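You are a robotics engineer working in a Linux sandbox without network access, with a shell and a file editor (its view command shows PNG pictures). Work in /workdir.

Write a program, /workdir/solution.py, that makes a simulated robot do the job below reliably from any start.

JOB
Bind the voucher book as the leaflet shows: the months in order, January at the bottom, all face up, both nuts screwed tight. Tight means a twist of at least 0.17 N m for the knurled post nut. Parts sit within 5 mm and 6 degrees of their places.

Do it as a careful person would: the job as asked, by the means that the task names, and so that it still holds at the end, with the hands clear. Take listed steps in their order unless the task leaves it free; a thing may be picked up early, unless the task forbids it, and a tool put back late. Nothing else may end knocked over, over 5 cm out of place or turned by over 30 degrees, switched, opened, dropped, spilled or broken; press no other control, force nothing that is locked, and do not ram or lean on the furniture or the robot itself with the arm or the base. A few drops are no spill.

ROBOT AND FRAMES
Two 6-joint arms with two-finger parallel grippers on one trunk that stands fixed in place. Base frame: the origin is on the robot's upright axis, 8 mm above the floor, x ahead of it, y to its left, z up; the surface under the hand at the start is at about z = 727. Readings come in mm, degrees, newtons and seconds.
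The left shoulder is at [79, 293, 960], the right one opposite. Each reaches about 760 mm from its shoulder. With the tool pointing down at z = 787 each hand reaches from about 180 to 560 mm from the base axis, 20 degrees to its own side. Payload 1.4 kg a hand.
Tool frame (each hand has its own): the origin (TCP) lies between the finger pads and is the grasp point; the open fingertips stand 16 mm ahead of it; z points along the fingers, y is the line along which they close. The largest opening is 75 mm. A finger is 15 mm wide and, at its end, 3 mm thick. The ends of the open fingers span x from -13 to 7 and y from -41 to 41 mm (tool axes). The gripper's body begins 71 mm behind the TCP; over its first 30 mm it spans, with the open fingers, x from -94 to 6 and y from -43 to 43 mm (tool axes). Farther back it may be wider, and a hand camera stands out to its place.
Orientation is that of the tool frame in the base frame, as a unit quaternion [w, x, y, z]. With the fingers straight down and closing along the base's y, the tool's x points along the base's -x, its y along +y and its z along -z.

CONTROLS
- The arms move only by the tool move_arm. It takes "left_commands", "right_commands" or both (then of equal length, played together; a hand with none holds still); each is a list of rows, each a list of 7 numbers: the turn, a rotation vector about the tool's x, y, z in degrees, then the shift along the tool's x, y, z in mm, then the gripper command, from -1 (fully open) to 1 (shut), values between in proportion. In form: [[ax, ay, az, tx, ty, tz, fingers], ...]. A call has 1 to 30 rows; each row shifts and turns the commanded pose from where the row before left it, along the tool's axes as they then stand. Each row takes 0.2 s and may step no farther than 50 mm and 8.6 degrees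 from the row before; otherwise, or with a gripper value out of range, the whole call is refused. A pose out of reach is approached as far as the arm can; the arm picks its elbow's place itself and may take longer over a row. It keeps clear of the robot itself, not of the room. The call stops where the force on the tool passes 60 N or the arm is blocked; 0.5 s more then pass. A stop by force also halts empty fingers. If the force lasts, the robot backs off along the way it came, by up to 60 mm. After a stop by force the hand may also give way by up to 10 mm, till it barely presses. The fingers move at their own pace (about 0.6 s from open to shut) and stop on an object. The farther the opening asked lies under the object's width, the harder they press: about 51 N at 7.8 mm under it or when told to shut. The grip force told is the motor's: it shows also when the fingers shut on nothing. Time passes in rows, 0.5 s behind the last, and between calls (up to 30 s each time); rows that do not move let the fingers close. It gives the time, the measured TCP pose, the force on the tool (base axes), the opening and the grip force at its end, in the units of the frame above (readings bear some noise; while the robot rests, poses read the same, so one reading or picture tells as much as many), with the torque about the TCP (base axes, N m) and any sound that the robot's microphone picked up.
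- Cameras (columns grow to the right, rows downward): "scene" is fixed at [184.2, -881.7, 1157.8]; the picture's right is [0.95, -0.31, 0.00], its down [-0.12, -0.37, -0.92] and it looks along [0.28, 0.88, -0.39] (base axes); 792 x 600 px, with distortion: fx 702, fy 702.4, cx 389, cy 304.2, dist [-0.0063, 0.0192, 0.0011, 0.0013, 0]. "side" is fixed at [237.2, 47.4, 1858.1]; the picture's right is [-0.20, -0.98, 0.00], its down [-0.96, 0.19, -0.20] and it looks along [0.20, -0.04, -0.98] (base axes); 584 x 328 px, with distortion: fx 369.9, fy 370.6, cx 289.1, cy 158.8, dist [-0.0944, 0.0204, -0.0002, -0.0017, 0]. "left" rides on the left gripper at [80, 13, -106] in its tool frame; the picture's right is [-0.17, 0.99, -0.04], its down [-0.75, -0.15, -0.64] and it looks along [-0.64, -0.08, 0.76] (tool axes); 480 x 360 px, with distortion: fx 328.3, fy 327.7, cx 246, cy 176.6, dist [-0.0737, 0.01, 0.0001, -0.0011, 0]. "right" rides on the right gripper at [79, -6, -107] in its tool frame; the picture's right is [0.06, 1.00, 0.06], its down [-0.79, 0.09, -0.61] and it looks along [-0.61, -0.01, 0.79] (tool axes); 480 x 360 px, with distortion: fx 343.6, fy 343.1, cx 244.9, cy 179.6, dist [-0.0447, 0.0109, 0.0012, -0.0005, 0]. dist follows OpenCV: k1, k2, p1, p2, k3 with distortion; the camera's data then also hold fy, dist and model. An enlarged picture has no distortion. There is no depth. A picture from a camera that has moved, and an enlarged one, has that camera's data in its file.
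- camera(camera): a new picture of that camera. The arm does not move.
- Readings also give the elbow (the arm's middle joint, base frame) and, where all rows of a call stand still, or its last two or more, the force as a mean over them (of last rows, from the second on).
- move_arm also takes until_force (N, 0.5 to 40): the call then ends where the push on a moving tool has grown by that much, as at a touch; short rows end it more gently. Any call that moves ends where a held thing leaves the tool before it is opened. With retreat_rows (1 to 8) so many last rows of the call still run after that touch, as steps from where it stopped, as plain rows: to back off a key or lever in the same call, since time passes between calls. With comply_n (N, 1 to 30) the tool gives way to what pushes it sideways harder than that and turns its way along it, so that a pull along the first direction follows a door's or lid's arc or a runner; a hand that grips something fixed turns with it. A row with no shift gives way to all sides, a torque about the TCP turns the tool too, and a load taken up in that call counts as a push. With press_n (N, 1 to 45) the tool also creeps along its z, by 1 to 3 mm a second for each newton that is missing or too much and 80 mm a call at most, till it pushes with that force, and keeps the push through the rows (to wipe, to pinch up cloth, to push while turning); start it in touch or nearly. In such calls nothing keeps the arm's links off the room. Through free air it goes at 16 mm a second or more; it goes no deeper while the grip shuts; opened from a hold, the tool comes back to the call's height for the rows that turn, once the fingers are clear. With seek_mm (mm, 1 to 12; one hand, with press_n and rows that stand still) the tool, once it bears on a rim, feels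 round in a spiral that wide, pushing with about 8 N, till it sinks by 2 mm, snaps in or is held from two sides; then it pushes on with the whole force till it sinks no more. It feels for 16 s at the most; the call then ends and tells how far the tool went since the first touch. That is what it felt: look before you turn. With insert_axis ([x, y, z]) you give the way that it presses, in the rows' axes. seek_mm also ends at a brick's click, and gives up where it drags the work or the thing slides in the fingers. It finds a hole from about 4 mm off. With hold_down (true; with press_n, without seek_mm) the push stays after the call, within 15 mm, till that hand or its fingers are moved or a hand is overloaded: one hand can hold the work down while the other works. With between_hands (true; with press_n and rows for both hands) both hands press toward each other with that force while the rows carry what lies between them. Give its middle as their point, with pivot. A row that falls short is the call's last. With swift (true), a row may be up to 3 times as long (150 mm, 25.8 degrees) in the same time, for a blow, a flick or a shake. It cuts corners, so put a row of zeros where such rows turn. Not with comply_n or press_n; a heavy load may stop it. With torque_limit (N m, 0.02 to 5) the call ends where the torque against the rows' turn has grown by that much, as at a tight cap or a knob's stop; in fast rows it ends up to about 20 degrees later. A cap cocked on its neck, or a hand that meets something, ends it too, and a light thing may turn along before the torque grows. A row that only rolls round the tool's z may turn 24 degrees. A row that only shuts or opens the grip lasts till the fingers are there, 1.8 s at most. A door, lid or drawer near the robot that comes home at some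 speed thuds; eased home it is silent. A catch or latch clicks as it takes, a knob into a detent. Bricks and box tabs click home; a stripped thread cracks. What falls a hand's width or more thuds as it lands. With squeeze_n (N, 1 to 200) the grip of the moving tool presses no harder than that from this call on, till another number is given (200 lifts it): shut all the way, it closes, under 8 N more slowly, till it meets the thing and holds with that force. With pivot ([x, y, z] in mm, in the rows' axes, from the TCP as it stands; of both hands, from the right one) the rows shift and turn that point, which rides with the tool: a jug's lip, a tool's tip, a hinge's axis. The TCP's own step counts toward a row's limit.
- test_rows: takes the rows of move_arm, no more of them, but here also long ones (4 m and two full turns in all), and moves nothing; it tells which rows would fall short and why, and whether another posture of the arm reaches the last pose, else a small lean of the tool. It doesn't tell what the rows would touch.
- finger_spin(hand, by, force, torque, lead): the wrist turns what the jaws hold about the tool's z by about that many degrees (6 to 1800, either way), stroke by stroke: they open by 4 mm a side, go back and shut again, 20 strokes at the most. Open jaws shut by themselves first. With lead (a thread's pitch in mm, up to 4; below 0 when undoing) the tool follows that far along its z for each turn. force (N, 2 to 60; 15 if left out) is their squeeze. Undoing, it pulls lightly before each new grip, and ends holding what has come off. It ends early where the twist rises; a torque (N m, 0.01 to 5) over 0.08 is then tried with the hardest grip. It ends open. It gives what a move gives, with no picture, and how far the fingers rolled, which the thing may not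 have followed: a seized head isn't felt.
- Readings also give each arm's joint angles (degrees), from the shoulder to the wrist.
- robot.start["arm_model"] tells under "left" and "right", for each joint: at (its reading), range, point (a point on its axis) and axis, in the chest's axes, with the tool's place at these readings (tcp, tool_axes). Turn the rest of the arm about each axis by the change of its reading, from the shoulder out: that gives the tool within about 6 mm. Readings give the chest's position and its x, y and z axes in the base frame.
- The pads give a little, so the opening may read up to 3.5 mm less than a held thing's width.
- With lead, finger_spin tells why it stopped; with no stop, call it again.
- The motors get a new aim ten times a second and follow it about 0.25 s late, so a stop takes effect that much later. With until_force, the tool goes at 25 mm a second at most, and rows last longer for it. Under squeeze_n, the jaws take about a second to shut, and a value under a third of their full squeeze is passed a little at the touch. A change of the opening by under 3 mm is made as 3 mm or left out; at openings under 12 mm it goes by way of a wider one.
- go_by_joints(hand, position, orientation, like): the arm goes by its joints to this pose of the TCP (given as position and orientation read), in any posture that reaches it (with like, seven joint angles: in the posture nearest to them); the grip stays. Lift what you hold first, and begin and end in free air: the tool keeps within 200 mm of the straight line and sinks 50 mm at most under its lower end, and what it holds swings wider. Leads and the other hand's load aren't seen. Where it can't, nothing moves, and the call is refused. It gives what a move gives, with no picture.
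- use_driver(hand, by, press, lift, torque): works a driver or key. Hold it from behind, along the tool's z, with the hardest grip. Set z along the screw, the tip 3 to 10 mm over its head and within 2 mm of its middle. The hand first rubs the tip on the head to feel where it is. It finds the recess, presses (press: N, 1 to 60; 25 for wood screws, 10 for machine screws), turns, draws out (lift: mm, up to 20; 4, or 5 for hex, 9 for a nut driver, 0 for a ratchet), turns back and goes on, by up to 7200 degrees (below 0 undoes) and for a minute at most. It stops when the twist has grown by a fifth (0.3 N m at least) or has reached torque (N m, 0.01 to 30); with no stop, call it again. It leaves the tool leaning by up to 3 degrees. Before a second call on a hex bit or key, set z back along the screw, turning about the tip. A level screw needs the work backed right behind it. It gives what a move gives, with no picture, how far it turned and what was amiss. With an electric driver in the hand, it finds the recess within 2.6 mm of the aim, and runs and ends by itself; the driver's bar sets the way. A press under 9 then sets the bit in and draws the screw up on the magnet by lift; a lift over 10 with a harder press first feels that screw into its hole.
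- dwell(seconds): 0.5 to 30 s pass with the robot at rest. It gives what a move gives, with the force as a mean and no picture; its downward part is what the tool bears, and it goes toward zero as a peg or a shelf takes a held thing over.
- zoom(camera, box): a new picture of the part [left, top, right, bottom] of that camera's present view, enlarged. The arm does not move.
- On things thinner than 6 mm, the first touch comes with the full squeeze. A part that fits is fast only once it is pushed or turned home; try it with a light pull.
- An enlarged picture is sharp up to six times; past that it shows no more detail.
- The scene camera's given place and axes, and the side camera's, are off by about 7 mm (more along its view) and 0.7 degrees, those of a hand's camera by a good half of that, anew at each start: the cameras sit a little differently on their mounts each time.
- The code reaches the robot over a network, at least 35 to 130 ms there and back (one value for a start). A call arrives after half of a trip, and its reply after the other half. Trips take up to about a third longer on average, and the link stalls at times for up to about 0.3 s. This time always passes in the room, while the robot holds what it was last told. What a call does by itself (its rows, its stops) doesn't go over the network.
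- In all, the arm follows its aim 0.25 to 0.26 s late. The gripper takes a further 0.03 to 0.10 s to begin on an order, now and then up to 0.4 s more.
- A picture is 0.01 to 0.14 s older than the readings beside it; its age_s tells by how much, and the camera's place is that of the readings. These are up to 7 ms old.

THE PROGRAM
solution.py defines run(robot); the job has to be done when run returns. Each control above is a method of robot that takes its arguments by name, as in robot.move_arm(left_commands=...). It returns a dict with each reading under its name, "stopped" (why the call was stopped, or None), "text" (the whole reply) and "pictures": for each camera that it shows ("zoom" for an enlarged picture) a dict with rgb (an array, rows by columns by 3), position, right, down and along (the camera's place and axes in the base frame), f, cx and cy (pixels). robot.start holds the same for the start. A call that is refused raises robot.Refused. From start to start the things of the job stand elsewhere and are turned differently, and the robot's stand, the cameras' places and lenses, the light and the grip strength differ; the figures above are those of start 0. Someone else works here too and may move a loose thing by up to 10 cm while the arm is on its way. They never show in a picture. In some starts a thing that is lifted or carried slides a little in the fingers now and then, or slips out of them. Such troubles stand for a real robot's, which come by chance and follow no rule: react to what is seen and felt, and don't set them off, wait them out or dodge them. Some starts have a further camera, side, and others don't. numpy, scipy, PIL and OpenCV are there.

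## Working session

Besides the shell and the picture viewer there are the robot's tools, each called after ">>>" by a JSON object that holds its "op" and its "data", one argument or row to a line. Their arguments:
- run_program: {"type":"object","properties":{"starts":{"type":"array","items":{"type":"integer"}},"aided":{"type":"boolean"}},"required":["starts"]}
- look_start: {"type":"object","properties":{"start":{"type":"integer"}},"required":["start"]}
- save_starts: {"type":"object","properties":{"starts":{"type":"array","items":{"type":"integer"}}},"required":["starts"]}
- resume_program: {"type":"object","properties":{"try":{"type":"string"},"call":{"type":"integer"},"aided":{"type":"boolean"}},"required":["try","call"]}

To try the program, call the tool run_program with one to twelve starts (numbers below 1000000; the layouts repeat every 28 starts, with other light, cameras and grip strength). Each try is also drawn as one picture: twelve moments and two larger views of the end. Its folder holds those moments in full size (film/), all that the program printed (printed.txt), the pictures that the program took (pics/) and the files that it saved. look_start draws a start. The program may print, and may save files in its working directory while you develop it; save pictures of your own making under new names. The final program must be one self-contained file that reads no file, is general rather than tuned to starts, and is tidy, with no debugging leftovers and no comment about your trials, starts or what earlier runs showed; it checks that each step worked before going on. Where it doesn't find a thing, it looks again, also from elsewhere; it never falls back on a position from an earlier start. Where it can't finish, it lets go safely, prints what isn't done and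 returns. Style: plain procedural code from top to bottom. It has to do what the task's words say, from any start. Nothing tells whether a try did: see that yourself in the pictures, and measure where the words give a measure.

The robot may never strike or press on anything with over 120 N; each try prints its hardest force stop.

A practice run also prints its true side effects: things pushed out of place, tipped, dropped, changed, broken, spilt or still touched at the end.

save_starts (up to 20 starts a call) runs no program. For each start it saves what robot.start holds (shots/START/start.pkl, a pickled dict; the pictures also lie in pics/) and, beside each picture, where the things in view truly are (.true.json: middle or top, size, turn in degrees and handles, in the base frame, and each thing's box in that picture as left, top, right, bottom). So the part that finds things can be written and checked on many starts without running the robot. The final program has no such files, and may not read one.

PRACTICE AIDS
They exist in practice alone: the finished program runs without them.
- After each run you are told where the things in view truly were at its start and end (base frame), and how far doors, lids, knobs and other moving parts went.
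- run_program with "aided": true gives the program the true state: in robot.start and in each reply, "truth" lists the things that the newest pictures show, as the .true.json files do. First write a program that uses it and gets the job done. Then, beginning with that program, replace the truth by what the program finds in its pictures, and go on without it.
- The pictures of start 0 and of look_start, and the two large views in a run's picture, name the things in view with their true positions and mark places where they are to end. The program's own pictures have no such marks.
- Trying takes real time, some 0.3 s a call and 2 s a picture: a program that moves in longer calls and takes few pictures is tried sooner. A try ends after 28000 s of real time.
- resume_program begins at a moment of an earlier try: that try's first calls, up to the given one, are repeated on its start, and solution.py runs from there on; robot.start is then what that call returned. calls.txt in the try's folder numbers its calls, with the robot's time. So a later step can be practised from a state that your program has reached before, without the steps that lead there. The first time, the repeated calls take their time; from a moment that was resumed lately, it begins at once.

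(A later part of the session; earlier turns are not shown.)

```bash
cd /workdir && cat src/i_act.py src/ii_nuts.py src/j_run.py
```

```text
# ---------------------------------------------------------------- moving parts on the table

def width_of(w, name):
    return (5.7 if name == "back" else SIZE[kind_of(name)][1]) * w["scale"]


def holds(w, hand, name):
    return -5.5 < opening(w, hand) - width_of(w, name) < 3 and w["reply"][hand + "_finger_force"] > 1.0


def bear(w, hand, least, most):
    """Moves the tool up or down till it presses on what is under it with between least and most newtons."""
    for _ in range(5):
        force = w["reply"][hand + "_wrist_force"][2]
        if least <= force <= most:
            return
        straight(w, hand, shifted(aimed(w, hand), np.clip((force - (least + most) / 2) / 3.5, -5, 4) * UP))


def pick(w, hand, name, grip):
    """Grips a part lightly, with the fingertips barely touching the table, and lifts it."""
    arm, kind, tool, width = w[hand], kind_of(name), w["parts"][name] @ grip, width_of(w, name)
    travel(w, hand, shifted(tool, LIFT * UP), spread(w, kind))
    straight(w, hand, shifted(tool, 14 * UP))
    trim(w, hand)
    straight(w, hand, shifted(tool, -DIG[kind] * UP), 6)
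    bear(w, hand, -3, 3.2)
    fingers(w, hand, max(0, width - BITE[kind]), squeeze_n=SQUEEZE[kind])
    log("GRIP", name, hand, round(opening(w, hand) / w["scale"], 1), w["reply"][hand + "_finger_force"], (here(w, hand) - tool)[:3, 3], round(grip[2, 0], 2))
    if kind in ("bundle", "cover") and abs(opening(w, hand) - width) > 1.3:
        bowed = opening(w, hand) < width
        fingers(w, hand, width + 5, squeeze_n=15)
        fingers(w, hand, width - BITE[kind], squeeze_n=SQUEEZE[kind] * (0.65 if bowed else 1.5))
        log("GRIP AGAIN", round(opening(w, hand) / w["scale"], 1), w["reply"][hand + "_finger_force"])
    if not holds(w, hand, name):
        raise RuntimeError(f"the fingers missed {name}")
    arm.update(load=name, held=inv(grip))
    over_posts = post_tips(w)[0, 2] + 20 - w["parts"][name][2, 3]
    among_posts = name != "back" and by_the_posts(w, w["parts"][name], 60)
    straight(w, hand, shifted(tool, max(LIFT, over_posts * among_posts) * UP), 12)


def let_go(w, hand):
    """Opens the fingers and notes where that leaves the part."""
    arm, name = w[hand], w[hand]["load"]
    w["parts"][name], arm["load"] = levelled(here(w, hand) @ arm["held"], resting(w, kind_of(name))), None
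    fingers(w, hand, spread(w, kind_of(name)))


def rise(w, hand, height=LIFT):
    straight(w, hand, raised(w[hand], aimed(w, hand), aimed(w, hand)[2, 3] + height), 20)


def put(w, hand, spot):
    tool = spot @ inv(w[hand]["held"])
    travel(w, hand, shifted(tool, LIFT * UP))
    straight(w, hand, tool, 8)
    let_go(w, hand)
    rise(w, hand)


def carry(w, hand, name, grip, spot):
    pick(w, hand, name, grip)
    put(w, hand, spot)


def push(w, hand, name, way, end):
    fingers(w, hand, 0, squeeze_n=200)
    travel(w, hand, shifted(way[0], LIFT * UP))
    straight(w, hand, shifted(way[0], 14 * UP))
    trim(w, hand)
    w["parts"][name] = end
    follow(w, hand, line(aimed(w, hand), way[0], 6) + way + way[-1:])
    straight(w, hand, shifted(way[-1], 0.4 * (way[-2] - way[-1])[:3, 3] + 6 * UP))
    rise(w, hand)


# ---------------------------------------------------------------- binding

def see_load(w):
    """Measures how the part sits in the binding hand."""
    arm, picture = w[BINDER], snap(w, BINDER)
    kind, results = kind_of(arm["load"]), []
    for slide, turn in ((0, 0), (-7, 0), (7, 0), (0, 12), (0, -12), (-14, 0), (14, 0)):
        result = {"pose": picture["tool"] @ arm["held"] @ frame(rot(y=turn), (slide, 0, 0))}
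        for _ in range(2):
            result = fit([picture], kind, w["scale"], result["pose"], 4, 4)
        results.append((min(result["score"], result["groups"][4:].max()), result["pose"]))
        if results[-1][0] > 0.85:
            break
    score, pose = max(results, key=lambda rated: rated[0])
    log("HELD", round(score, 2), difference(picture["tool"] @ arm["held"], pose))
    if score < 0.6:
        raise RuntimeError(f"{arm['load']} sits badly in the fingers")
    arm["held"] = inv(picture["tool"]) @ pose
    return picture


def post_tips(w):
    return apply(w["parts"]["back"], POSTS * w["scale"])


def seat(w, kind, height):
    """The pose of a part whose holes are in line with the posts, with its underside at a height over their tips."""
    book, scale = w["parts"]["back"], w["scale"]
    return book @ frame(None, (0, (POSTS[0, 1] - HOLES[kind][0][1]) * scale, (POSTS[0, 2] + SIZE[kind][2]) * scale + height))


def peek_pose(w):
    """The pose nearest to threading from which both tips show past the fingers and the held part."""
    arm, name = w[BINDER], w[BINDER]["load"]
    free = free_view(arm["lens"], arm["mount"], opening(w, BINDER))
    for low, high in blocks(w, name):
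        box = apply(inv(arm["mount"]) @ arm["held"], np.array(list(itertools.product(*zip(low, high)))) * w["scale"])
        cv2.fillConvexPoly(free, cv2.convexHull(pixels(arm["lens"], box).round().astype(np.int32)), 0)
    rings = np.array([tip + 7 * rot(z=angle)[:, 0] for tip in post_tips(w) for angle in range(0, 360, 45)])
    steps = [hinge("z", turn, (x, y, 0)) for turn in range(-25, 11, 5) for x in range(-60, 61, 6) for y in range(-70, 31, 5)]
    for step in sorted(steps, key=lambda step: norm(apply(step, POSTS) - POSTS).sum()):
        tool = seat(w, kind_of(name), 12) @ step @ inv(arm["held"])
        if sample(free, pixels(arm["lens"], apply(inv(tool @ arm["mount"]), rings))).min() > 0.9 and slack(arm, tool) > 0:
            return tool
    raise RuntimeError("the posts can't be seen past the part")


def close_up(w, picture, point):
    """An enlarged picture round a point that the binding hand's camera sees."""
    half = np.array([60, 45])
    middle = np.clip(project(picture, point), half, picture["rgb"].shape[1::-1] - half)
    return snap(w, BINDER, (*middle - half, *middle + half))


def see_tips(w, picture):
    """Corrects the book's pose from the tips of its posts; their spacing tells how far away they are."""
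    found = [find_tip(close_up(w, picture, guess), guess, w["scale"]) for guess in post_tips(w)]
    (near, far), scores = zip(*found)
    eye, stretch = picture["camera"][:3, 3], norm(POSTS[1] - POSTS[0]) * w["scale"] / norm(far - near)
    log("TIPS", np.array([near, far] - post_tips(w))[:, :2].ravel(), np.array(scores), round(80 / stretch, 1))
    if min(scores) < 0.27 or abs(stretch - 1) > 0.035:
        return False
    middle = eye + stretch * ((near + far) / 2 - eye)
    w["parts"]["back"] = hinge("z", bearing(far - near), middle) @ frame(None, -POSTS.mean(0) * w["scale"])
    return True


def hole_offsets(w):
    """Where the lower ends of the held part's holes are, from the tips of the posts."""
    kind = kind_of(w[BINDER]["load"])
    holes = np.array([(x, y, -SIZE[kind][2]) for x, y in HOLES[kind]]) * w["scale"]
    return apply(here(w, BINDER) @ w[BINDER]["held"], holes) - post_tips(w)


def feel_down(w, tool, depth, radius):
    """Lowers the tool in small circles, so that a hole that is a little off finds its post."""
    circles = [shifted(tool, radius * math.sin(math.pi * share) ** 0.5 * rot(z=900 * share)[:, 0] - depth * share * UP)
               for share in np.linspace(0.05, 0.999, 18)]
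    follow(w, BINDER, circles)


def thread(w, name):
    """Brings the holes of the held part over both posts; tells whether that worked."""
    arm, kind = w[BINDER], kind_of(name)
    travel(w, BINDER, shifted(peek_pose(w), 16 * UP))
    for attempt in range(4):
        if attempt == 0:
            see_load(w)
        straight(w, BINDER, peek_pose(w), 15)
        trim(w, BINDER)
        if not see_tips(w, see_load(w)):
            return False
        for height in (8, 5, 3):
            straight(w, BINDER, seat(w, kind, height) @ inv(arm["held"]), 15)
            trim(w, BINDER, 0.5)
        log("OVER", hole_offsets(w).ravel())
        feel_down(w, seat(w, kind, 2) @ inv(arm["held"]), 7, 1.2 + 0.5 * attempt)
        see_load(w)
        log("DOWN", hole_offsets(w).ravel())
        if hole_offsets(w)[:, 2].max() < -1.5:
            feel_down(w, seat(w, kind, -5) @ inv(arm["held"]), 9, 0.8)
            see_load(w)
            log("DEEP", hole_offsets(w).ravel())
            if hole_offsets(w)[:, 2].max() < -9.5:
                return True
        straight(w, BINDER, shifted(aimed(w, BINDER), (12 - hole_offsets(w)[:, 2].min()) * UP), 5)
    return False


def height_on_posts(w, name):
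    """How far over its place on the stack a part is, at each of its holes; None if it isn't on both posts."""
    kind = kind_of(name)
    holes = apply(inv(w["parts"]["back"]) @ w["parts"][name], np.pad(HOLES[kind], ((0, 0), (0, 1))) * w["scale"]) / w["scale"]
    holes = holes[holes[:, 0].argsort()] - SIZE[kind][2] * UP
    if norm((holes - POSTS)[:, :2]).max() > 7:
        return None
    return holes[:, 2] - stack_height(w)


def in_place(w, name):
    heights = height_on_posts(w, name)
    log("HEIGHTS", heights)
    return heights is not None and heights.mean() < 4.5 and heights.max() < 7


def press_down(w, name):
    """Pushes a part that hangs on the posts down with the shut fingers, beginning at its higher end."""
    book, scale, heights = w["parts"]["back"], w["scale"], height_on_posts(w, name)
    top = POSTS[heights.argmax()] * (0.6, 1, 1) + 20 * UP
    bottom = (0, POSTS[0, 1], max(stack_height(w) + SIZE[kind_of(name)][2] - 2, POSTS[0, 2] - 62))
    ways = [[book @ tool_pose(np.multiply(point, scale), heading) @ frame(None, (0, 0, -16)) for point in (top, bottom)]
            for heading in (-90, 90)]
    start, end = max(ways, key=lambda way: slack(w[BINDER], way[0]))
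    use(w, BINDER)
    fingers(w, BINDER, 0, squeeze_n=200)
    travel(w, BINDER, start)
    w["parts"][name] = shifted(w["parts"][name], -heights.mean() * scale * UP)
    straight(w, BINDER, end, 5, until_force=15)
    straight(w, BINDER, shifted(end, (start[2, 3] - end[2, 3]) * UP))


def lay_on(w, name):
    """Threads the held part, leads it down the posts, lets go and tells whether it lies on the stack."""
    arm, kind = w[BINDER], kind_of(name)
    if not thread(w, name):
        free_hands(w)
        look_at_book(w)
        return False
    room_left = (POSTS[0, 2] - stack_height(w)) * w["scale"]
    depth = min(room_left - 2, 60)
    straight(w, BINDER, seat(w, kind, -depth) @ inv(arm["held"]), 6)
    let_go(w, BINDER)
    w["parts"][name] = seat(w, kind, -room_left)
    rise(w, BINDER, depth + 24)
    return recognise(w, [snap(w, BINDER)], name, 14, 6) and in_place(w, name)



# ---------------------------------------------------------------- the nuts

def see_nut(w, picture, guess):
    """The pose of a nut near the fingers, from an enlarged picture."""
    enlarged, results = close_up(w, picture, guess[:3, 3] - 5 * UP), []
    for step in ((0, 0, 0), (4, 0, 0), (-4, 0, 0), (0, 4, 0), (0, -4, 0)):
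        result = {"pose": shifted(guess, step)}
        for _ in range(2):
            result = fit([enlarged], "nut", w["scale"], result["pose"], 1, 1.5)
        results.append(result)
        if result["score"] > 0.85:
            break
    best = max(results, key=lambda result: result["score"])
    log("NUT", round(best["score"], 2), (best["pose"] - guess)[:3, 3], (inv(picture["tool"]) @ best["pose"])[:3, 3])
    if best["score"] < 0.6:
        raise RuntimeError("the nut isn't between the fingers")
    return best["pose"]


def turned(w, pose, angle):
    """The tool's pose after it has turned a nut clockwise by an angle."""
    return frame(rot(z=-angle) @ pose[:3, :3], pose[:3, 3] - angle / 360 * LEAD * w["scale"] * UP)


def start_nut(w, name):
    """Sets the held nut on its post, gives it half a turn and tries by a light pull whether the thread has taken."""
    arm, post = w[BINDER], NUTS.index(name)

    def over(height):
        tool = nut_pose(w, post_tips(w)[post], STROKE / 2)
        return shifted(tool, tool[:3, 3] + height * UP - apply(tool @ arm["held"], -SIZE["nut"][2] * w["scale"] * UP))

    travel(w, BINDER, over(22))
    for attempt in range(4):
        straight(w, BINDER, over(30), 5)
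        free_pull = -w["reply"][BINDER + "_wrist_force"][2]
        picture, guess = snap(w, BINDER), post_tips(w)[post]
        arm["held"] = inv(picture["tool"]) @ see_nut(w, picture, picture["tool"] @ arm["held"])
        tip, score = find_tip(close_up(w, picture, guess), guess, w["scale"])
        log("TIP", tip - guess, round(score, 2))
        if score < 0.27:
            break
        w["parts"]["back"] = shifted(w["parts"]["back"], tip - guess)
        for height in (18, 11, 7, 4.5):
            straight(w, BINDER, over(height), 15)
            trim(w, BINDER, 0.5)
        log("OVER", hole_offsets(w)[post])
        feel_down(w, over(3), 6 + attempt, 1.2 + 0.5 * attempt)
        bear(w, BINDER, 4, 10)
        log("DOWN", hole_offsets(w)[post], w["reply"][BINDER + "_wrist_force"][2])
        seated, tool = here(w, BINDER) @ arm["held"], aimed(w, BINDER)
        follow(w, BINDER, [turned(w, tool, angle) for angle in range(12, STROKE + 1, 12)], swift=True)
        straight(w, BINDER, turned(w, over(6), STROKE), 3)
        log("PULL", free_pull, w["reply"][BINDER + "_wrist_force"][2], hole_offsets(w)[post])
        if -w["reply"][BINDER + "_wrist_force"][2] > free_pull + 1.8:
            straight(w, BINDER, turned(w, over(-1), STROKE), 3)
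            let_go(w, BINDER)
            w["parts"][name] = levelled(seated, seated[2, 3])
            return True
        rise(w, BINDER, 16)
        follow(w, BINDER, [turned(w, over(22), angle) for angle in range(STROKE, -1, -20)], swift=True)
    free_hands(w)
    look_at_book(w)
    return False


def reach_for_nut(w, name):
    """Brings the open fingers round a nut on its post, turned back for a stroke, and gives the tool's pose there."""
    def tool():
        return nut_pose(w, w["parts"][name][:3, 3] + 5.5 * UP, STROKE / 2)

    if norm(aimed(w, BINDER)[:3, 3] - tool()[:3, 3]) > 15:
        use(w, BINDER)
        travel(w, BINDER, shifted(tool(), 22 * UP), spread(w, "nut"))
        w["parts"][name] = see_nut(w, snap(w, BINDER), w["parts"][name])
    back = STROKE / 2 - wrap(bearing(aimed(w, BINDER)[:3, 0]) - bearing(tool()[:3, 0]) + STROKE / 2)
    angles = np.linspace(back, 0, 2 + int(abs(back) / 21))[1:]
    follow(w, BINDER, [aimed(w, BINDER)] + [turned(w, tool(), angle) for angle in angles], spread(w, "nut"), swift=True)
    seen = see_nut(w, snap(w, BINDER), w["parts"][name])
    w["parts"][name] = frame(None, (seen + w["parts"][name])[:3, 3] / 2)
    return tool()


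def tighten(w, name):
    """Turns a nut in small steps, pressing the book to the table; tells whether the twist was reached."""
    straight(w, BINDER, turned(w, reach_for_nut(w, name), 28))
    fingers(w, BINDER, 0, squeeze_n=200)
    free = aimed(w, BINDER)
    bear(w, BINDER, 17, 30)
    pressed = aimed(w, BINDER)
    for angle in range(7, 120, 7):
        follow(w, BINDER, [turned(w, pressed, angle)])
        twist = w["reply"][BINDER + "_moment"][2]
        if twist > TWIST:
            break
    log("TWIST", twist, angle)
    follow(w, BINDER, [turned(w, free, angle - 6)] * 3, spread(w, "nut"))
    return twist > TWIST


def screw_down(w, name):
    """Turns a nut down its thread, stroke by stroke; tells whether it is tight on the bar."""
    for _ in range(24):
        tool = shifted(reach_for_nut(w, name), -UP)
        gap = w["parts"][name][2, 3] - topmost(w)[1][2, 3] - SIZE["nut"][2] * w["scale"]
        log("GAP", round(gap, 1))
        stroke = [aimed(w, BINDER)] + [turned(w, tool, angle) for angle in range(20, STROKE + 1, 20)]
        if not follow(w, BINDER, stroke, 0, swift=True, squeeze_n=SQUEEZE["nut"], torque_limit=0.12):
            w["parts"][name] = turned(w, w["parts"][name], STROKE)
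        elif gap < 3.5 and tighten(w, name):
            rise(w, BINDER)
            return True
    return False

# ---------------------------------------------------------------- the job

def prepare(w):
    """Calibrates the arms and finds the parts; tells whether all were found."""
    names, pictures = ("back",) + ORDER, []
    for nudge in (0, 25):
        pictures += survey(w, nudge)
        if adjust(w, pictures):
            w["parts"] = find_parts(w, pictures, names)
        if len(w["parts"]) == len(names):
            break
    rack = rack_under(w, w["parts"])
    if rack is not None:
        w["parts"]["rack"] = rack
    return all(name in w["parts"] for name in names)


def advance(w, name):
    """Takes the next step toward binding a part, after a fresh look; tells whether the part is in its place."""
    if name in LAYERS and by_the_posts(w, w["parts"][name], 60):
        look(w, BINDER, name, seat(w, "bundle", 30) @ binding_grasps(w, "bundle")[0])
        if in_place(w, name):
            return True
        if height_on_posts(w, name) is not None:
            press_down(w, name)
            return False
    if name in NUTS and w["parts"][name][2, 3] > post_tips(w)[0, 2] and norm(w["parts"][name][:2, 3] - post_tips(w)[NUTS.index(name), :2]) < 10:
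        return screw_down(w, name)
    deed, hand, part, plan = next_step(w, name)
    for first in (True, False):
        look(w, hand, part, shifted(w["parts"][part] @ plan[0], 55 * UP) if deed == "bind" else None)
        seen = hand, part
        deed, hand, part, plan = next_step(w, name, HANDS if first else [hand])
        if seen == (hand, part):
            break
    else:
        return False
    log("STEP", part, deed, hand)
    if deed == "bind":
        pick(w, hand, name, *plan)
        return start_nut(w, name) and screw_down(w, name) if name in NUTS else lay_on(w, name)
    (carry if deed == "carry" else push)(w, hand, part, *plan)
    if part == "back":
        look_at_book(w)
        return suits_binding(w, w["parts"]["back"])
    return False


def free_hands(w):
    """After a mishap: lifts the hands clear and puts down what they still hold."""
    for hand in HANDS:
        arm = w[hand]
        if arm["load"] and not holds(w, hand, arm["load"]):
            let_go(w, hand)
        elif not arm["load"] and opening(w, hand) > 3 and w["reply"][hand + "_finger_force"] > 1:
            fingers(w, hand, min(FULL_OPENING, opening(w, hand) + 15), squeeze_n=200)
        near_posts = norm(aimed(w, hand)[:2, 3] - w["parts"]["back"][:2, 3]) < 80
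        rise(w, hand, max(0, w["table"] + (175 if near_posts else 70) - aimed(w, hand)[2, 3]))
        if arm["load"]:
            name, grip, now = arm["load"], inv(arm["held"]), aimed(w, hand) @ arm["held"]
            boxes = room(w, name)
            put(w, hand, next(free_spots(w, name, lambda spot: norm(difference(now, spot)),
                                         lambda spot: can_grip(w, hand, name, spot @ grip, boxes, 10))))


def bind(w, name):
    for _ in range(14):
        checkpoint(w, name)
        try:
            if advance(w, name):
                if name in LAYERS:
                    del w["parts"][name]
                if name in ORDER:
                    w["bound"].append(name)
                return True
        except RuntimeError as mishap:
            log("MISHAP", mishap)
            free_hands(w)
    return False


def run(robot):
    w = begin(robot)
    try:
        if not prepare(w):
            print("Not found:", ", ".join(name for name in ("back",) + ORDER if name not in w["parts"]))
        else:
            finish(w)
    except (RuntimeError, robot.Refused) as trouble:
        print("Stopped:", trouble)


def finish(w):
    for name in ("back",) * (not w["bound"]) + ORDER[len(w["bound"]):]:
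        if not bind(w, name):
            break
    else:
        checkpoint(w, "again")
        log("AGAIN", tighten(w, NUTS[0]))
    free_hands(w)
    for hand in HANDS:
        use(w, hand)
    left = ORDER[len(w["bound"]):]
    print("Not bound: " + ", ".join(left) if left else "The book is bound and both nuts are tight.")
```

```bash
cd /workdir && cat src/d_survey.py src/e_parts.py src/f_room.py
```

```text
# ---------------------------------------------------------------- calibration

def begin(robot):
    """The state of the job: the arms' calibration and aims, the table, and where the parts are."""
    w = {"robot": robot, "reply": robot.start, "table": robot.start["chest position"][2] - 225, "scale": 1.0,
         "parts": {}, "bound": [], "surveys": 0}
    for hand in HANDS:
        read = read_pose(robot.start, hand)
        mount = inv(read) @ given_camera(robot.start["pictures"][hand])
        x, y, _ = robot.start["arm_model"][hand]["point"][0]
        w[hand] = {"base": np.array([x, y, round(robot.start["chest position"][2])]), "aim": read,
                   "gap": FULL_OPENING, "given_mount": mount, "mount": mount, "flange": np.eye(4),
                   "offset": np.zeros(6), "give": USUAL_GIVE, "usual_error": np.zeros(6), "load": None,
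                   "lens": robot.start["pictures"][hand]}
    return w


def park_pose(w, hand):
    return tool_pose((280, SIDE[hand] * 410, w["table"] + 230), 180 + SIDE[hand] * 20)


def survey_poses(w, hand, nudge=0.0):
    """High poses, clear of the posts, from which a hand's camera covers its side of the table."""
    views = ((340, 450, 205, 95, 15, 0), (500, 450, 190, 95, 20, -15), (420, 330, 230, 150, -4, 0),
             (490, 400, 185, 200, -12, 0), (500, 250, 185, 175, -12, 0), (480, 120, 185, 155, -12, 0),
             (510, 130, 190, 85, 25, -22), (440, 30, 190, 75, 15, -16), (390, 30, 190, 150, -5, 0),
             (420, -70, 195, 245, 38, 12), (450, 90, 190, 255, 20, 0), (590, 110, 200, 258, 25, 22),
             (290, 210, 205, 265, 25, 0), (430, 230, 180, 280, 30, 0), (610, 260, 195, 275, 20, 24),
             (580, 420, 195, 285, 15, 20), (400, 400, 215, 290, 15, 0))
    side = SIDE[hand]
    return [tool_pose((x - abs(nudge), side * (y + nudge), w["table"] + z), side * heading, pitch, side * lean)
            for x, y, z, heading, pitch, lean in views]


def find_mount(arm, pictures):
    """Corrects the camera's place on the hand from where it sees the open fingertips."""
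    grey = np.mean([picture["rgb"].max(2) for picture in pictures], 0).astype(np.float32)
    mount, tips = arm["given_mount"], []
    ys, zs = np.meshgrid(np.arange(22, 56, 0.2), np.arange(-12, 36, 0.2))
    for side in (-1, 1):
        plane = np.stack([np.full_like(ys, 7), side * ys, zs], -1)
        view = sample(grey, pixels(pictures[0], apply(inv(mount), plane)))
        dark = view < (np.percentile(view, 3) + np.percentile(view, 60)) / 2
        _, labels, stats, _ = cv2.connectedComponentsWithStats(dark.astype(np.uint8))
        finger = labels == 1 + (stats[1:, cv2.CC_STAT_AREA] * (stats[1:, cv2.CC_STAT_TOP] == 0)).argmax()
        end = zs[finger].max()
        tips.append(np.array([7, side * ys[finger & (zs > end - 2)].mean(), end]))
    stretch = (pictures[0]["gap"] + 3.3) / norm(tips[1] - tips[0])
    return frame(mount[:3, :3], (7, 0, 15.3) - stretch * (np.mean(tips, 0) - mount[:3, 3]))


def sighting(picture, scale, result):
    """A bundle's pose before a camera, at nominal size, and the weights with which it counts."""
    view = inv(picture["camera"]) @ result["pose"]
    view[:3, 3] /= scale
    doubt = np.linalg.inv(result["firmness"] + 1e-4 * np.eye(6)) + np.diag([0.3, 0.3, 0.15, 0.7, 0.7, 0.7]) ** 2
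    return {"picture": picture, "view": view, "weights": np.linalg.cholesky(np.linalg.inv(doubt)).T}


def sightings_in(w, picture, scales, reach):
    """The bundles that one picture shows, with the camera's pose known only roughly."""
    eye, ray = picture["camera"][:3, 3], picture["camera"][:3, :3] @ (0, -0.15, 1)
    below = eye + ray * (resting(w, "bundle") - eye[2]) / ray[2]
    matches = [(score, scale, pose) for scale in scales
               for score, pose in search([picture], "bundle", scale, below, reach, range(0, 180, 5), 5)]
    found = []
    for _, scale, pose in sorted(matches, key=lambda match: -match[0])[:8]:
        pose = max(pose, pose @ HALF_TURN, key=lambda turned: print_contrast([picture], turned, scale))
        result = fit([picture], "bundle", scale, pose, 6, 25)
        if 0.4 < result["score"] < 0.9:
            result = fit([picture], "bundle", scale, result["pose"], 6, 25)
        if result["score"] > 0.8 and result["seen"] > 0.6 and print_contrast([picture], result["pose"], scale) > 0.2:
            new = sighting(picture, scale, result)
            if all(norm(new["view"][:3, 3] - other["view"][:3, 3]) > 40 for other in found):
                found.append(new)
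    return found


def calibrate(w, sightings):
    """Fits the joints' errors, the table's height and the parts' scale to bundles seen from many poses."""
    spots, owners = [], []
    for seen in sightings:
        pose = seen["picture"]["camera"] @ seen["view"]
        eye = seen["picture"]["camera"][:3, 3]
        ray = pose[:3, 3] - eye
        spot = np.r_[(eye + ray * (w["table"] + 8 - eye[2]) / ray[2])[:2], bearing(pose[:3, 0])]
        same = [k for k, other in enumerate(spots) if norm(other[:2] - spot[:2]) < 45 and abs(wrap(other[2] - spot[2])) < 12]
        owners.append(same[0] if same else len(spots))
        if not same:
            spots.append(spot)
    spread = np.array(([1.0, 0.7, 0.7, 2.0, 2.0, 2.0] + [0.03, 0.03, 0.25, 0.4] + [0.6] * 3 + [0.8] * 3) * 2 + [15, 0.08])
    first_table, cameras = w["table"], {}

    def adopt(x):
        for hand, part in zip(HANDS, (x[:16], x[16:32])):
            w[hand].update(offset=part[:6], give=USUAL_GIVE + np.r_[0, part[6:10], 0],
                           flange=frame(rot(*part[10:13]), part[13:]))
        w["table"], w["scale"] = first_table + x[32], 1 + x[33]

    def misfit(x):
        adopt(x)
        key = x[:32].tobytes()
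        if key not in cameras:
            pictures = [seen["picture"] for seen in sightings]
            cameras[key] = np.array([to_true(w[p["hand"]], p["read"]) @ w[p["hand"]]["mount"] for p in pictures])
        views = np.array([seen["view"] for seen in sightings])
        views[:, :3, 3] *= w["scale"]
        places = np.array([inv(hinge("z", yaw, (px, py, resting(w, "bundle")))) for px, py, yaw in x[34:].reshape(-1, 3)])
        off = places[owners] @ cameras[key] @ views
        errors = np.c_[Rotation.from_matrix(off[:, :3, :3]).as_rotvec(degrees=True), off[:, :3, 3] / w["scale"]]
        return np.r_[(np.array([seen["weights"] for seen in sightings]) @ errors[..., None]).ravel(), x[:34] / spread]

    x = np.r_[np.zeros(34), np.ravel(spots)]
    for loss in ("soft_l1", "cauchy"):
        x = least_squares(misfit, x, loss=loss, f_scale=3, x_scale=np.r_[spread, np.full(3 * len(spots), 5)], max_nfev=25).x
    adopt(x)
    for hand in HANDS:
        w[hand]["usual_error"] = joint_errors(w[hand], np.array([0, 30, 45, 60, 0, 0]))
    return misfit(x)


def adjust(w, pictures):
    """Calibrates both arms from the survey's pictures, coarsely first."""
    for hand in HANDS:
        w[hand]["mount"] = find_mount(w[hand], [picture for picture in pictures if picture["hand"] == hand])
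    for factors, reach, steep in (((0.9, 0.965, 1.035, 1.11), 150, 0.85), ((0.97, 1.03), 170, 0.8), ((1,), 210, 0)):
        sightings = [seen for picture in pictures if -register(w, picture)["camera"][2, 2] > steep
                     for seen in sightings_in(w, picture, w["scale"] * np.array(factors), reach)]
        if len(sightings) < 6:
            return False
        r = calibrate(w, sightings)
        log(len(sightings), np.array([w["table"], w["scale"] * 100, np.median(abs(r)), np.percentile(abs(r), 95)]))
    for picture in pictures:
        register(w, picture)
    return True


# ---------------------------------------------------------------- knowing where the parts are

def kind_of(name):
    return "bundle" if name in MONTHS else name.split()[-1]


def post_contrast(pictures, pose, scale):
    """How clearly two upright posts stand on a back at this pose."""
    contrasts = []
    for picture, post in itertools.product(pictures, POSTS):
        axis = apply(pose, [post * (1, 1, share) * scale for share in np.linspace(0.1, 0.95, 30)])
        aside = np.cross(UP, axis[0] - picture["camera"][:3, 3])
        places = [project(picture, axis + aside * offset / norm(aside)) for offset in (-6, 0, 6)]
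        left, middle, right = (sample(picture["tone"], at) for at in places)
        ridge = np.minimum(norm(middle - left), norm(middle - right)) - norm(left - right)
        contrasts += list(np.clip(ridge, 0, 0.2)[sample(picture["free"], places[1]) > 0.99])
    return np.mean(contrasts) if len(contrasts) > 10 else 0.0


def likeness(pictures, kind, pose, scale):
    """Over 1 where the face at this pose is coloured like such a part, and the right way round."""
    if kind == "bundle":
        return print_contrast(pictures, pose, scale) / 0.2
    areas = {"cover": (((-40, 40), (-22, -3)), ((-32, 32), (5, 25))), "bar": (((-30, 30), (-4, 4)),) * 2,
             "back": (((-65, 65), (-30, 0)), ((-30, 30), (0, 30))), "nut": (((5, 9), (-4, 4)), ((-1, 1), (-1, 1)))}
    patches = [patch(pictures, pose, scale, *area) for area in areas[kind]]
    if patches[0] is None or patches[1] is None:
        return 0.0
    first, second = (np.median(values, 0) + 5 for values in patches)
    if kind == "cover":
        return min(first[1] / second[1] / 2, second[0] / second[1] / 1.25 + first[1] / second[1] / 50)
    if kind == "back":
        return min(first[0] / first[1], second[0] / second[1]) / 1.3
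    if kind == "nut":
        return min(first[0] / first[2] / 1.5, first[0] / second[0] / 1.1)
    return 1.5 * first.min() / first.max()


def candidates(w, pictures, kind, centre, reach, most, yaws=None):
    """Fits of a kind of part round centre whose edges and colours are right, best first."""
    found, scale = [], w["scale"]
    for match_score, pose in search(pictures, kind, scale, centre, reach, yaws, most):
        best = nearest(pictures, pose)
        if yaws is None and kind in ("bundle", "cover"):
            pose = max(pose, pose @ HALF_TURN, key=lambda turned: likeness(best, kind, turned, scale))
        if yaws is None and kind == "back":
            pose = max(pose, pose @ HALF_TURN, key=lambda turned: post_contrast(best, turned, scale))
        result = fit(best, kind, scale, pose, 3 if kind in ("cover", "bar") else 1, 3)
        if 0.3 < result["score"] < 0.75 and kind != "nut":
            tilted = fit(best, kind, scale, fit(best, kind, scale, result["pose"], 8, 10)["pose"], 8, 10)
            result = tilted if tilted["score"] > result["score"] + 0.08 else result
        if result["score"] > 0.55 and result["seen"] > 0.45 and likeness(best, kind, result["pose"], scale) > 1:
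            found.append(dict(result, merit=result["score"] + match_score, pictures=best))
    return sorted(found, key=lambda result: -result["merit"])


def covered(w, parts, point):
    """Whether a point lies over or under one of the parts."""
    return any((np.abs(apply(inv(pose), point)[:2]) < corners(kind_of(name), w["scale"])[0, :2]).all()
               for name, pose in parts.items() if name != "rack")


def find_parts(w, pictures, names):
    """The poses of those of the named parts that the survey's pictures show."""
    parts, scale = {}, w["scale"]

    def anywhere(kind, most, lifts=(0,)):
        found = [result for lift in lifts
                 for result in candidates(w, pictures, kind, (520, 30, resting(w, kind) + lift), (350, 620), most)]
        return sorted((r for r in found if not covered(w, parts, r["pose"][:3, 3])), key=lambda r: -r["merit"])

    on_rack = (0, SIZE["rack"][2] * scale)
    for name, lifts in (("back", (0,)), ("cover", on_rack)):
        if name in names:
            parts.update(zip([name], (result["pose"] for result in anywhere(name, 6, lifts))))
    months, found = [name for name in MONTHS if name in names], anywhere("bundle", 18)
    if months and found:
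        costs = np.array([month_costs(r["pictures"], r["pose"], scale) + 3 * (1.6 - r["merit"]) for r in found])
        costs = np.minimum(costs[:, [MONTHS.index(name) for name in months]], 3)
        log("month costs", costs[linear_sum_assignment(costs)], len(found))
        parts.update({months[j]: found[i]["pose"] for i, j in zip(*linear_sum_assignment(costs)) if costs[i, j] < 3})
    if "bar" in names:
        parts.update(zip(["bar"], (result["pose"] for result in anywhere("bar", 20, on_rack))))
    parts.update(zip([name for name in NUTS if name in names], (result["pose"] for result in anywhere("nut", 8))))
    return parts


def rack_under(w, parts):
    """The pose of the rack, with y away from the robot, from the cover or the bar that lies on it; or None."""
    for name, offset in (("cover", 22), ("bar", -43)):
        if name in parts and parts[name][2, 3] > resting(w, name) + 6:
            pose = levelled(parts[name], resting(w, "rack"))
            return (pose if pose[0, 1] > 0 else pose @ HALF_TURN) @ frame(None, (0, offset * w["scale"], 0))
    return None


# ---------------------------------------------------------------- keeping clear

def stack_height(w):
    return sum(SIZE[kind_of(name)][2] for name in w["bound"] if name not in NUTS)


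def blocks(w, name):
    """A part as boxes, each given by its lowest and its highest corner, at nominal size."""
    length, width, height = SIZE[kind_of(name)]
    a, b = length / 2, width / 2
    if name == "rack":
        return [((-a, -b, -height), (RAIL_WIDTH - a, b, 0)), ((a - RAIL_WIDTH, -b, -height), (a, b, 0)),
                ((-a, -6, -height), (a, 6, -4))]
    spans = [((-a, -b, -height), (a, b, 0))]
    if name in MONTHS:
        y = 18 * (MONTHS.index(name) % 3 - 1)
        spans.append(((a, y - 8, -height), (a + 12, y + 8, 0)))
    if name == "back":
        half = 13 if "bar" in w["bound"] else 7
        spans += [((x - half, y - half, 0), (x + half, y + half, z + half)) for x, y, z in POSTS]
        spans.append(((-66, -29, 0), (75, 29, stack_height(w))))
    return spans


def room(w, *without):
    """The boxes of all other parts: the matrices that lead into them, their half sizes and their owners."""
    boxes = [(inv(pose @ frame(None, np.add(low, high) * w["scale"] / 2)), np.subtract(high, low) * w["scale"] / 2, name)
             for name, pose in w["parts"].items() if name not in without for low, high in blocks(w, name)]
    return [np.array(column) for column in zip((frame(None, (0, 0, 0)), np.zeros(3), "floor"), *boxes)]


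def distances(boxes, pose, balls):
    """From each box to the nearest of some balls (x, y, z, radius) that ride on a pose."""
    into, halves, _ = boxes
    beyond = np.abs(apply(pose, balls[:, :3]) @ into[:, :3, :3].transpose(0, 2, 1) + into[:, None, :3, 3]) - halves[:, None]
    return (norm(np.maximum(beyond, 0)) + np.minimum(beyond.max(2), 0) - balls[:, 3]).min(1)


@functools.lru_cache(None)
def hand_balls(gap):
    balls = [(x, y, -75, 14) for x in (-80, -56, -32, -8) for y in (-36, -12, 12, 36)]
    balls += [(-44, 0, z, radius) for z, radius in ((-105, 36), (-135, 36), (-170, 48))]
    balls += [(x, 0, -115, 12) for x in range(0, 80, 12)] + [(92, y, -116, 19) for y in (-8, 8)]
    for z, side in itertools.product((14.5, 11, 7, 2, -4, -11, -19, -28, -38, -52), (-1, 1)):
        radius = np.interp(z, (-48, -14, 16), (19, 5, 3)) / 2
        rear = np.interp(z, (-45, -32, -5, 16), (-94, -61, -25, -4.5)) + 1.4 * radius
        balls += [(x, side * (gap / 2 + radius), z, radius)
                  for x in np.linspace(rear, 7 - radius, 2 + int(-rear / (4 + radius)))]
    return np.array(balls)


def part_balls(w, name):
    length, width, height = SIZE[kind_of(name)]
    xs = np.linspace(-length / 2, length / 2 + 12 * (name in MONTHS), 2 + length // 10)
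    ys = np.linspace(-width / 2, width / 2, 2 + width // 10)
    return np.array([(x, y, 2 - height, 0) for x in xs for y in ys]) * w["scale"]


def clearance(w, hand, boxes, pose, gap):
    """How far a hand at this pose, and what it holds, is from the boxes and the table."""
    bodies = [(pose, hand_balls(round(gap)))]
    if w[hand]["load"]:
        bodies.append((pose @ w[hand]["held"], part_balls(w, w[hand]["load"])))
    return min(min(distances(boxes, at, balls).min(), (apply(at, balls[:, :3])[:, 2] - balls[:, 3]).min() - w["table"])
               for at, balls in bodies)


def raised(arm, pose, z):
    """The pose lifted to a height, and drawn in or out as far as the reach demands."""
    inward = (arm["base"] - pose[:3, 3]) * (1, 1, 0)
    options = [shifted(pose, UP * max(0, z - pose[2, 3]) + inward * step / norm(inward))
               for step in (0, 10, 20, -20, 35, -40, 50, 70, -70)]
    return max(options, key=lambda option: min(2, slack(arm, option)))


def travel(w, hand, goal, gap=None):
    """Goes to a pose in free air by the lowest way that keeps clear."""
    arm, start, boxes = w[hand], aimed(w, hand), room(w, w[hand]["load"])
    gaps = (opening(w, hand), opening(w, hand) if gap is None else gap)
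    needed = min(12, clearance(w, hand, boxes, start, gaps[0]) - 1, clearance(w, hand, boxes, goal, gaps[1]) - 1)
    ways = []
    for height in (0, 70, 120, 175, 230):
        stops = [start, raised(arm, start, w["table"] + height), raised(arm, goal, w["table"] + height), goal]
        way = [pose for a, b in zip(stops, stops[1:]) if not np.allclose(a, b) for pose in swing(arm, a, b, 20)]
        ways.append((min(clearance(w, hand, boxes, pose, gaps[1]) for pose in way + [goal]), way))
        if ways[-1][0] >= needed:
            break
    follow(w, hand, max(ways, key=lambda rated: rated[0])[1][:-1] + [goal], gap)
    trim(w, hand)


def use(w, hand):
    """Parks the other arm."""
    other = HANDS[hand == "left"]
    if norm(aimed(w, other)[:3, 3] - park_pose(w, other)[:3, 3]) > 30:
        travel(w, other, park_pose(w, other))
```

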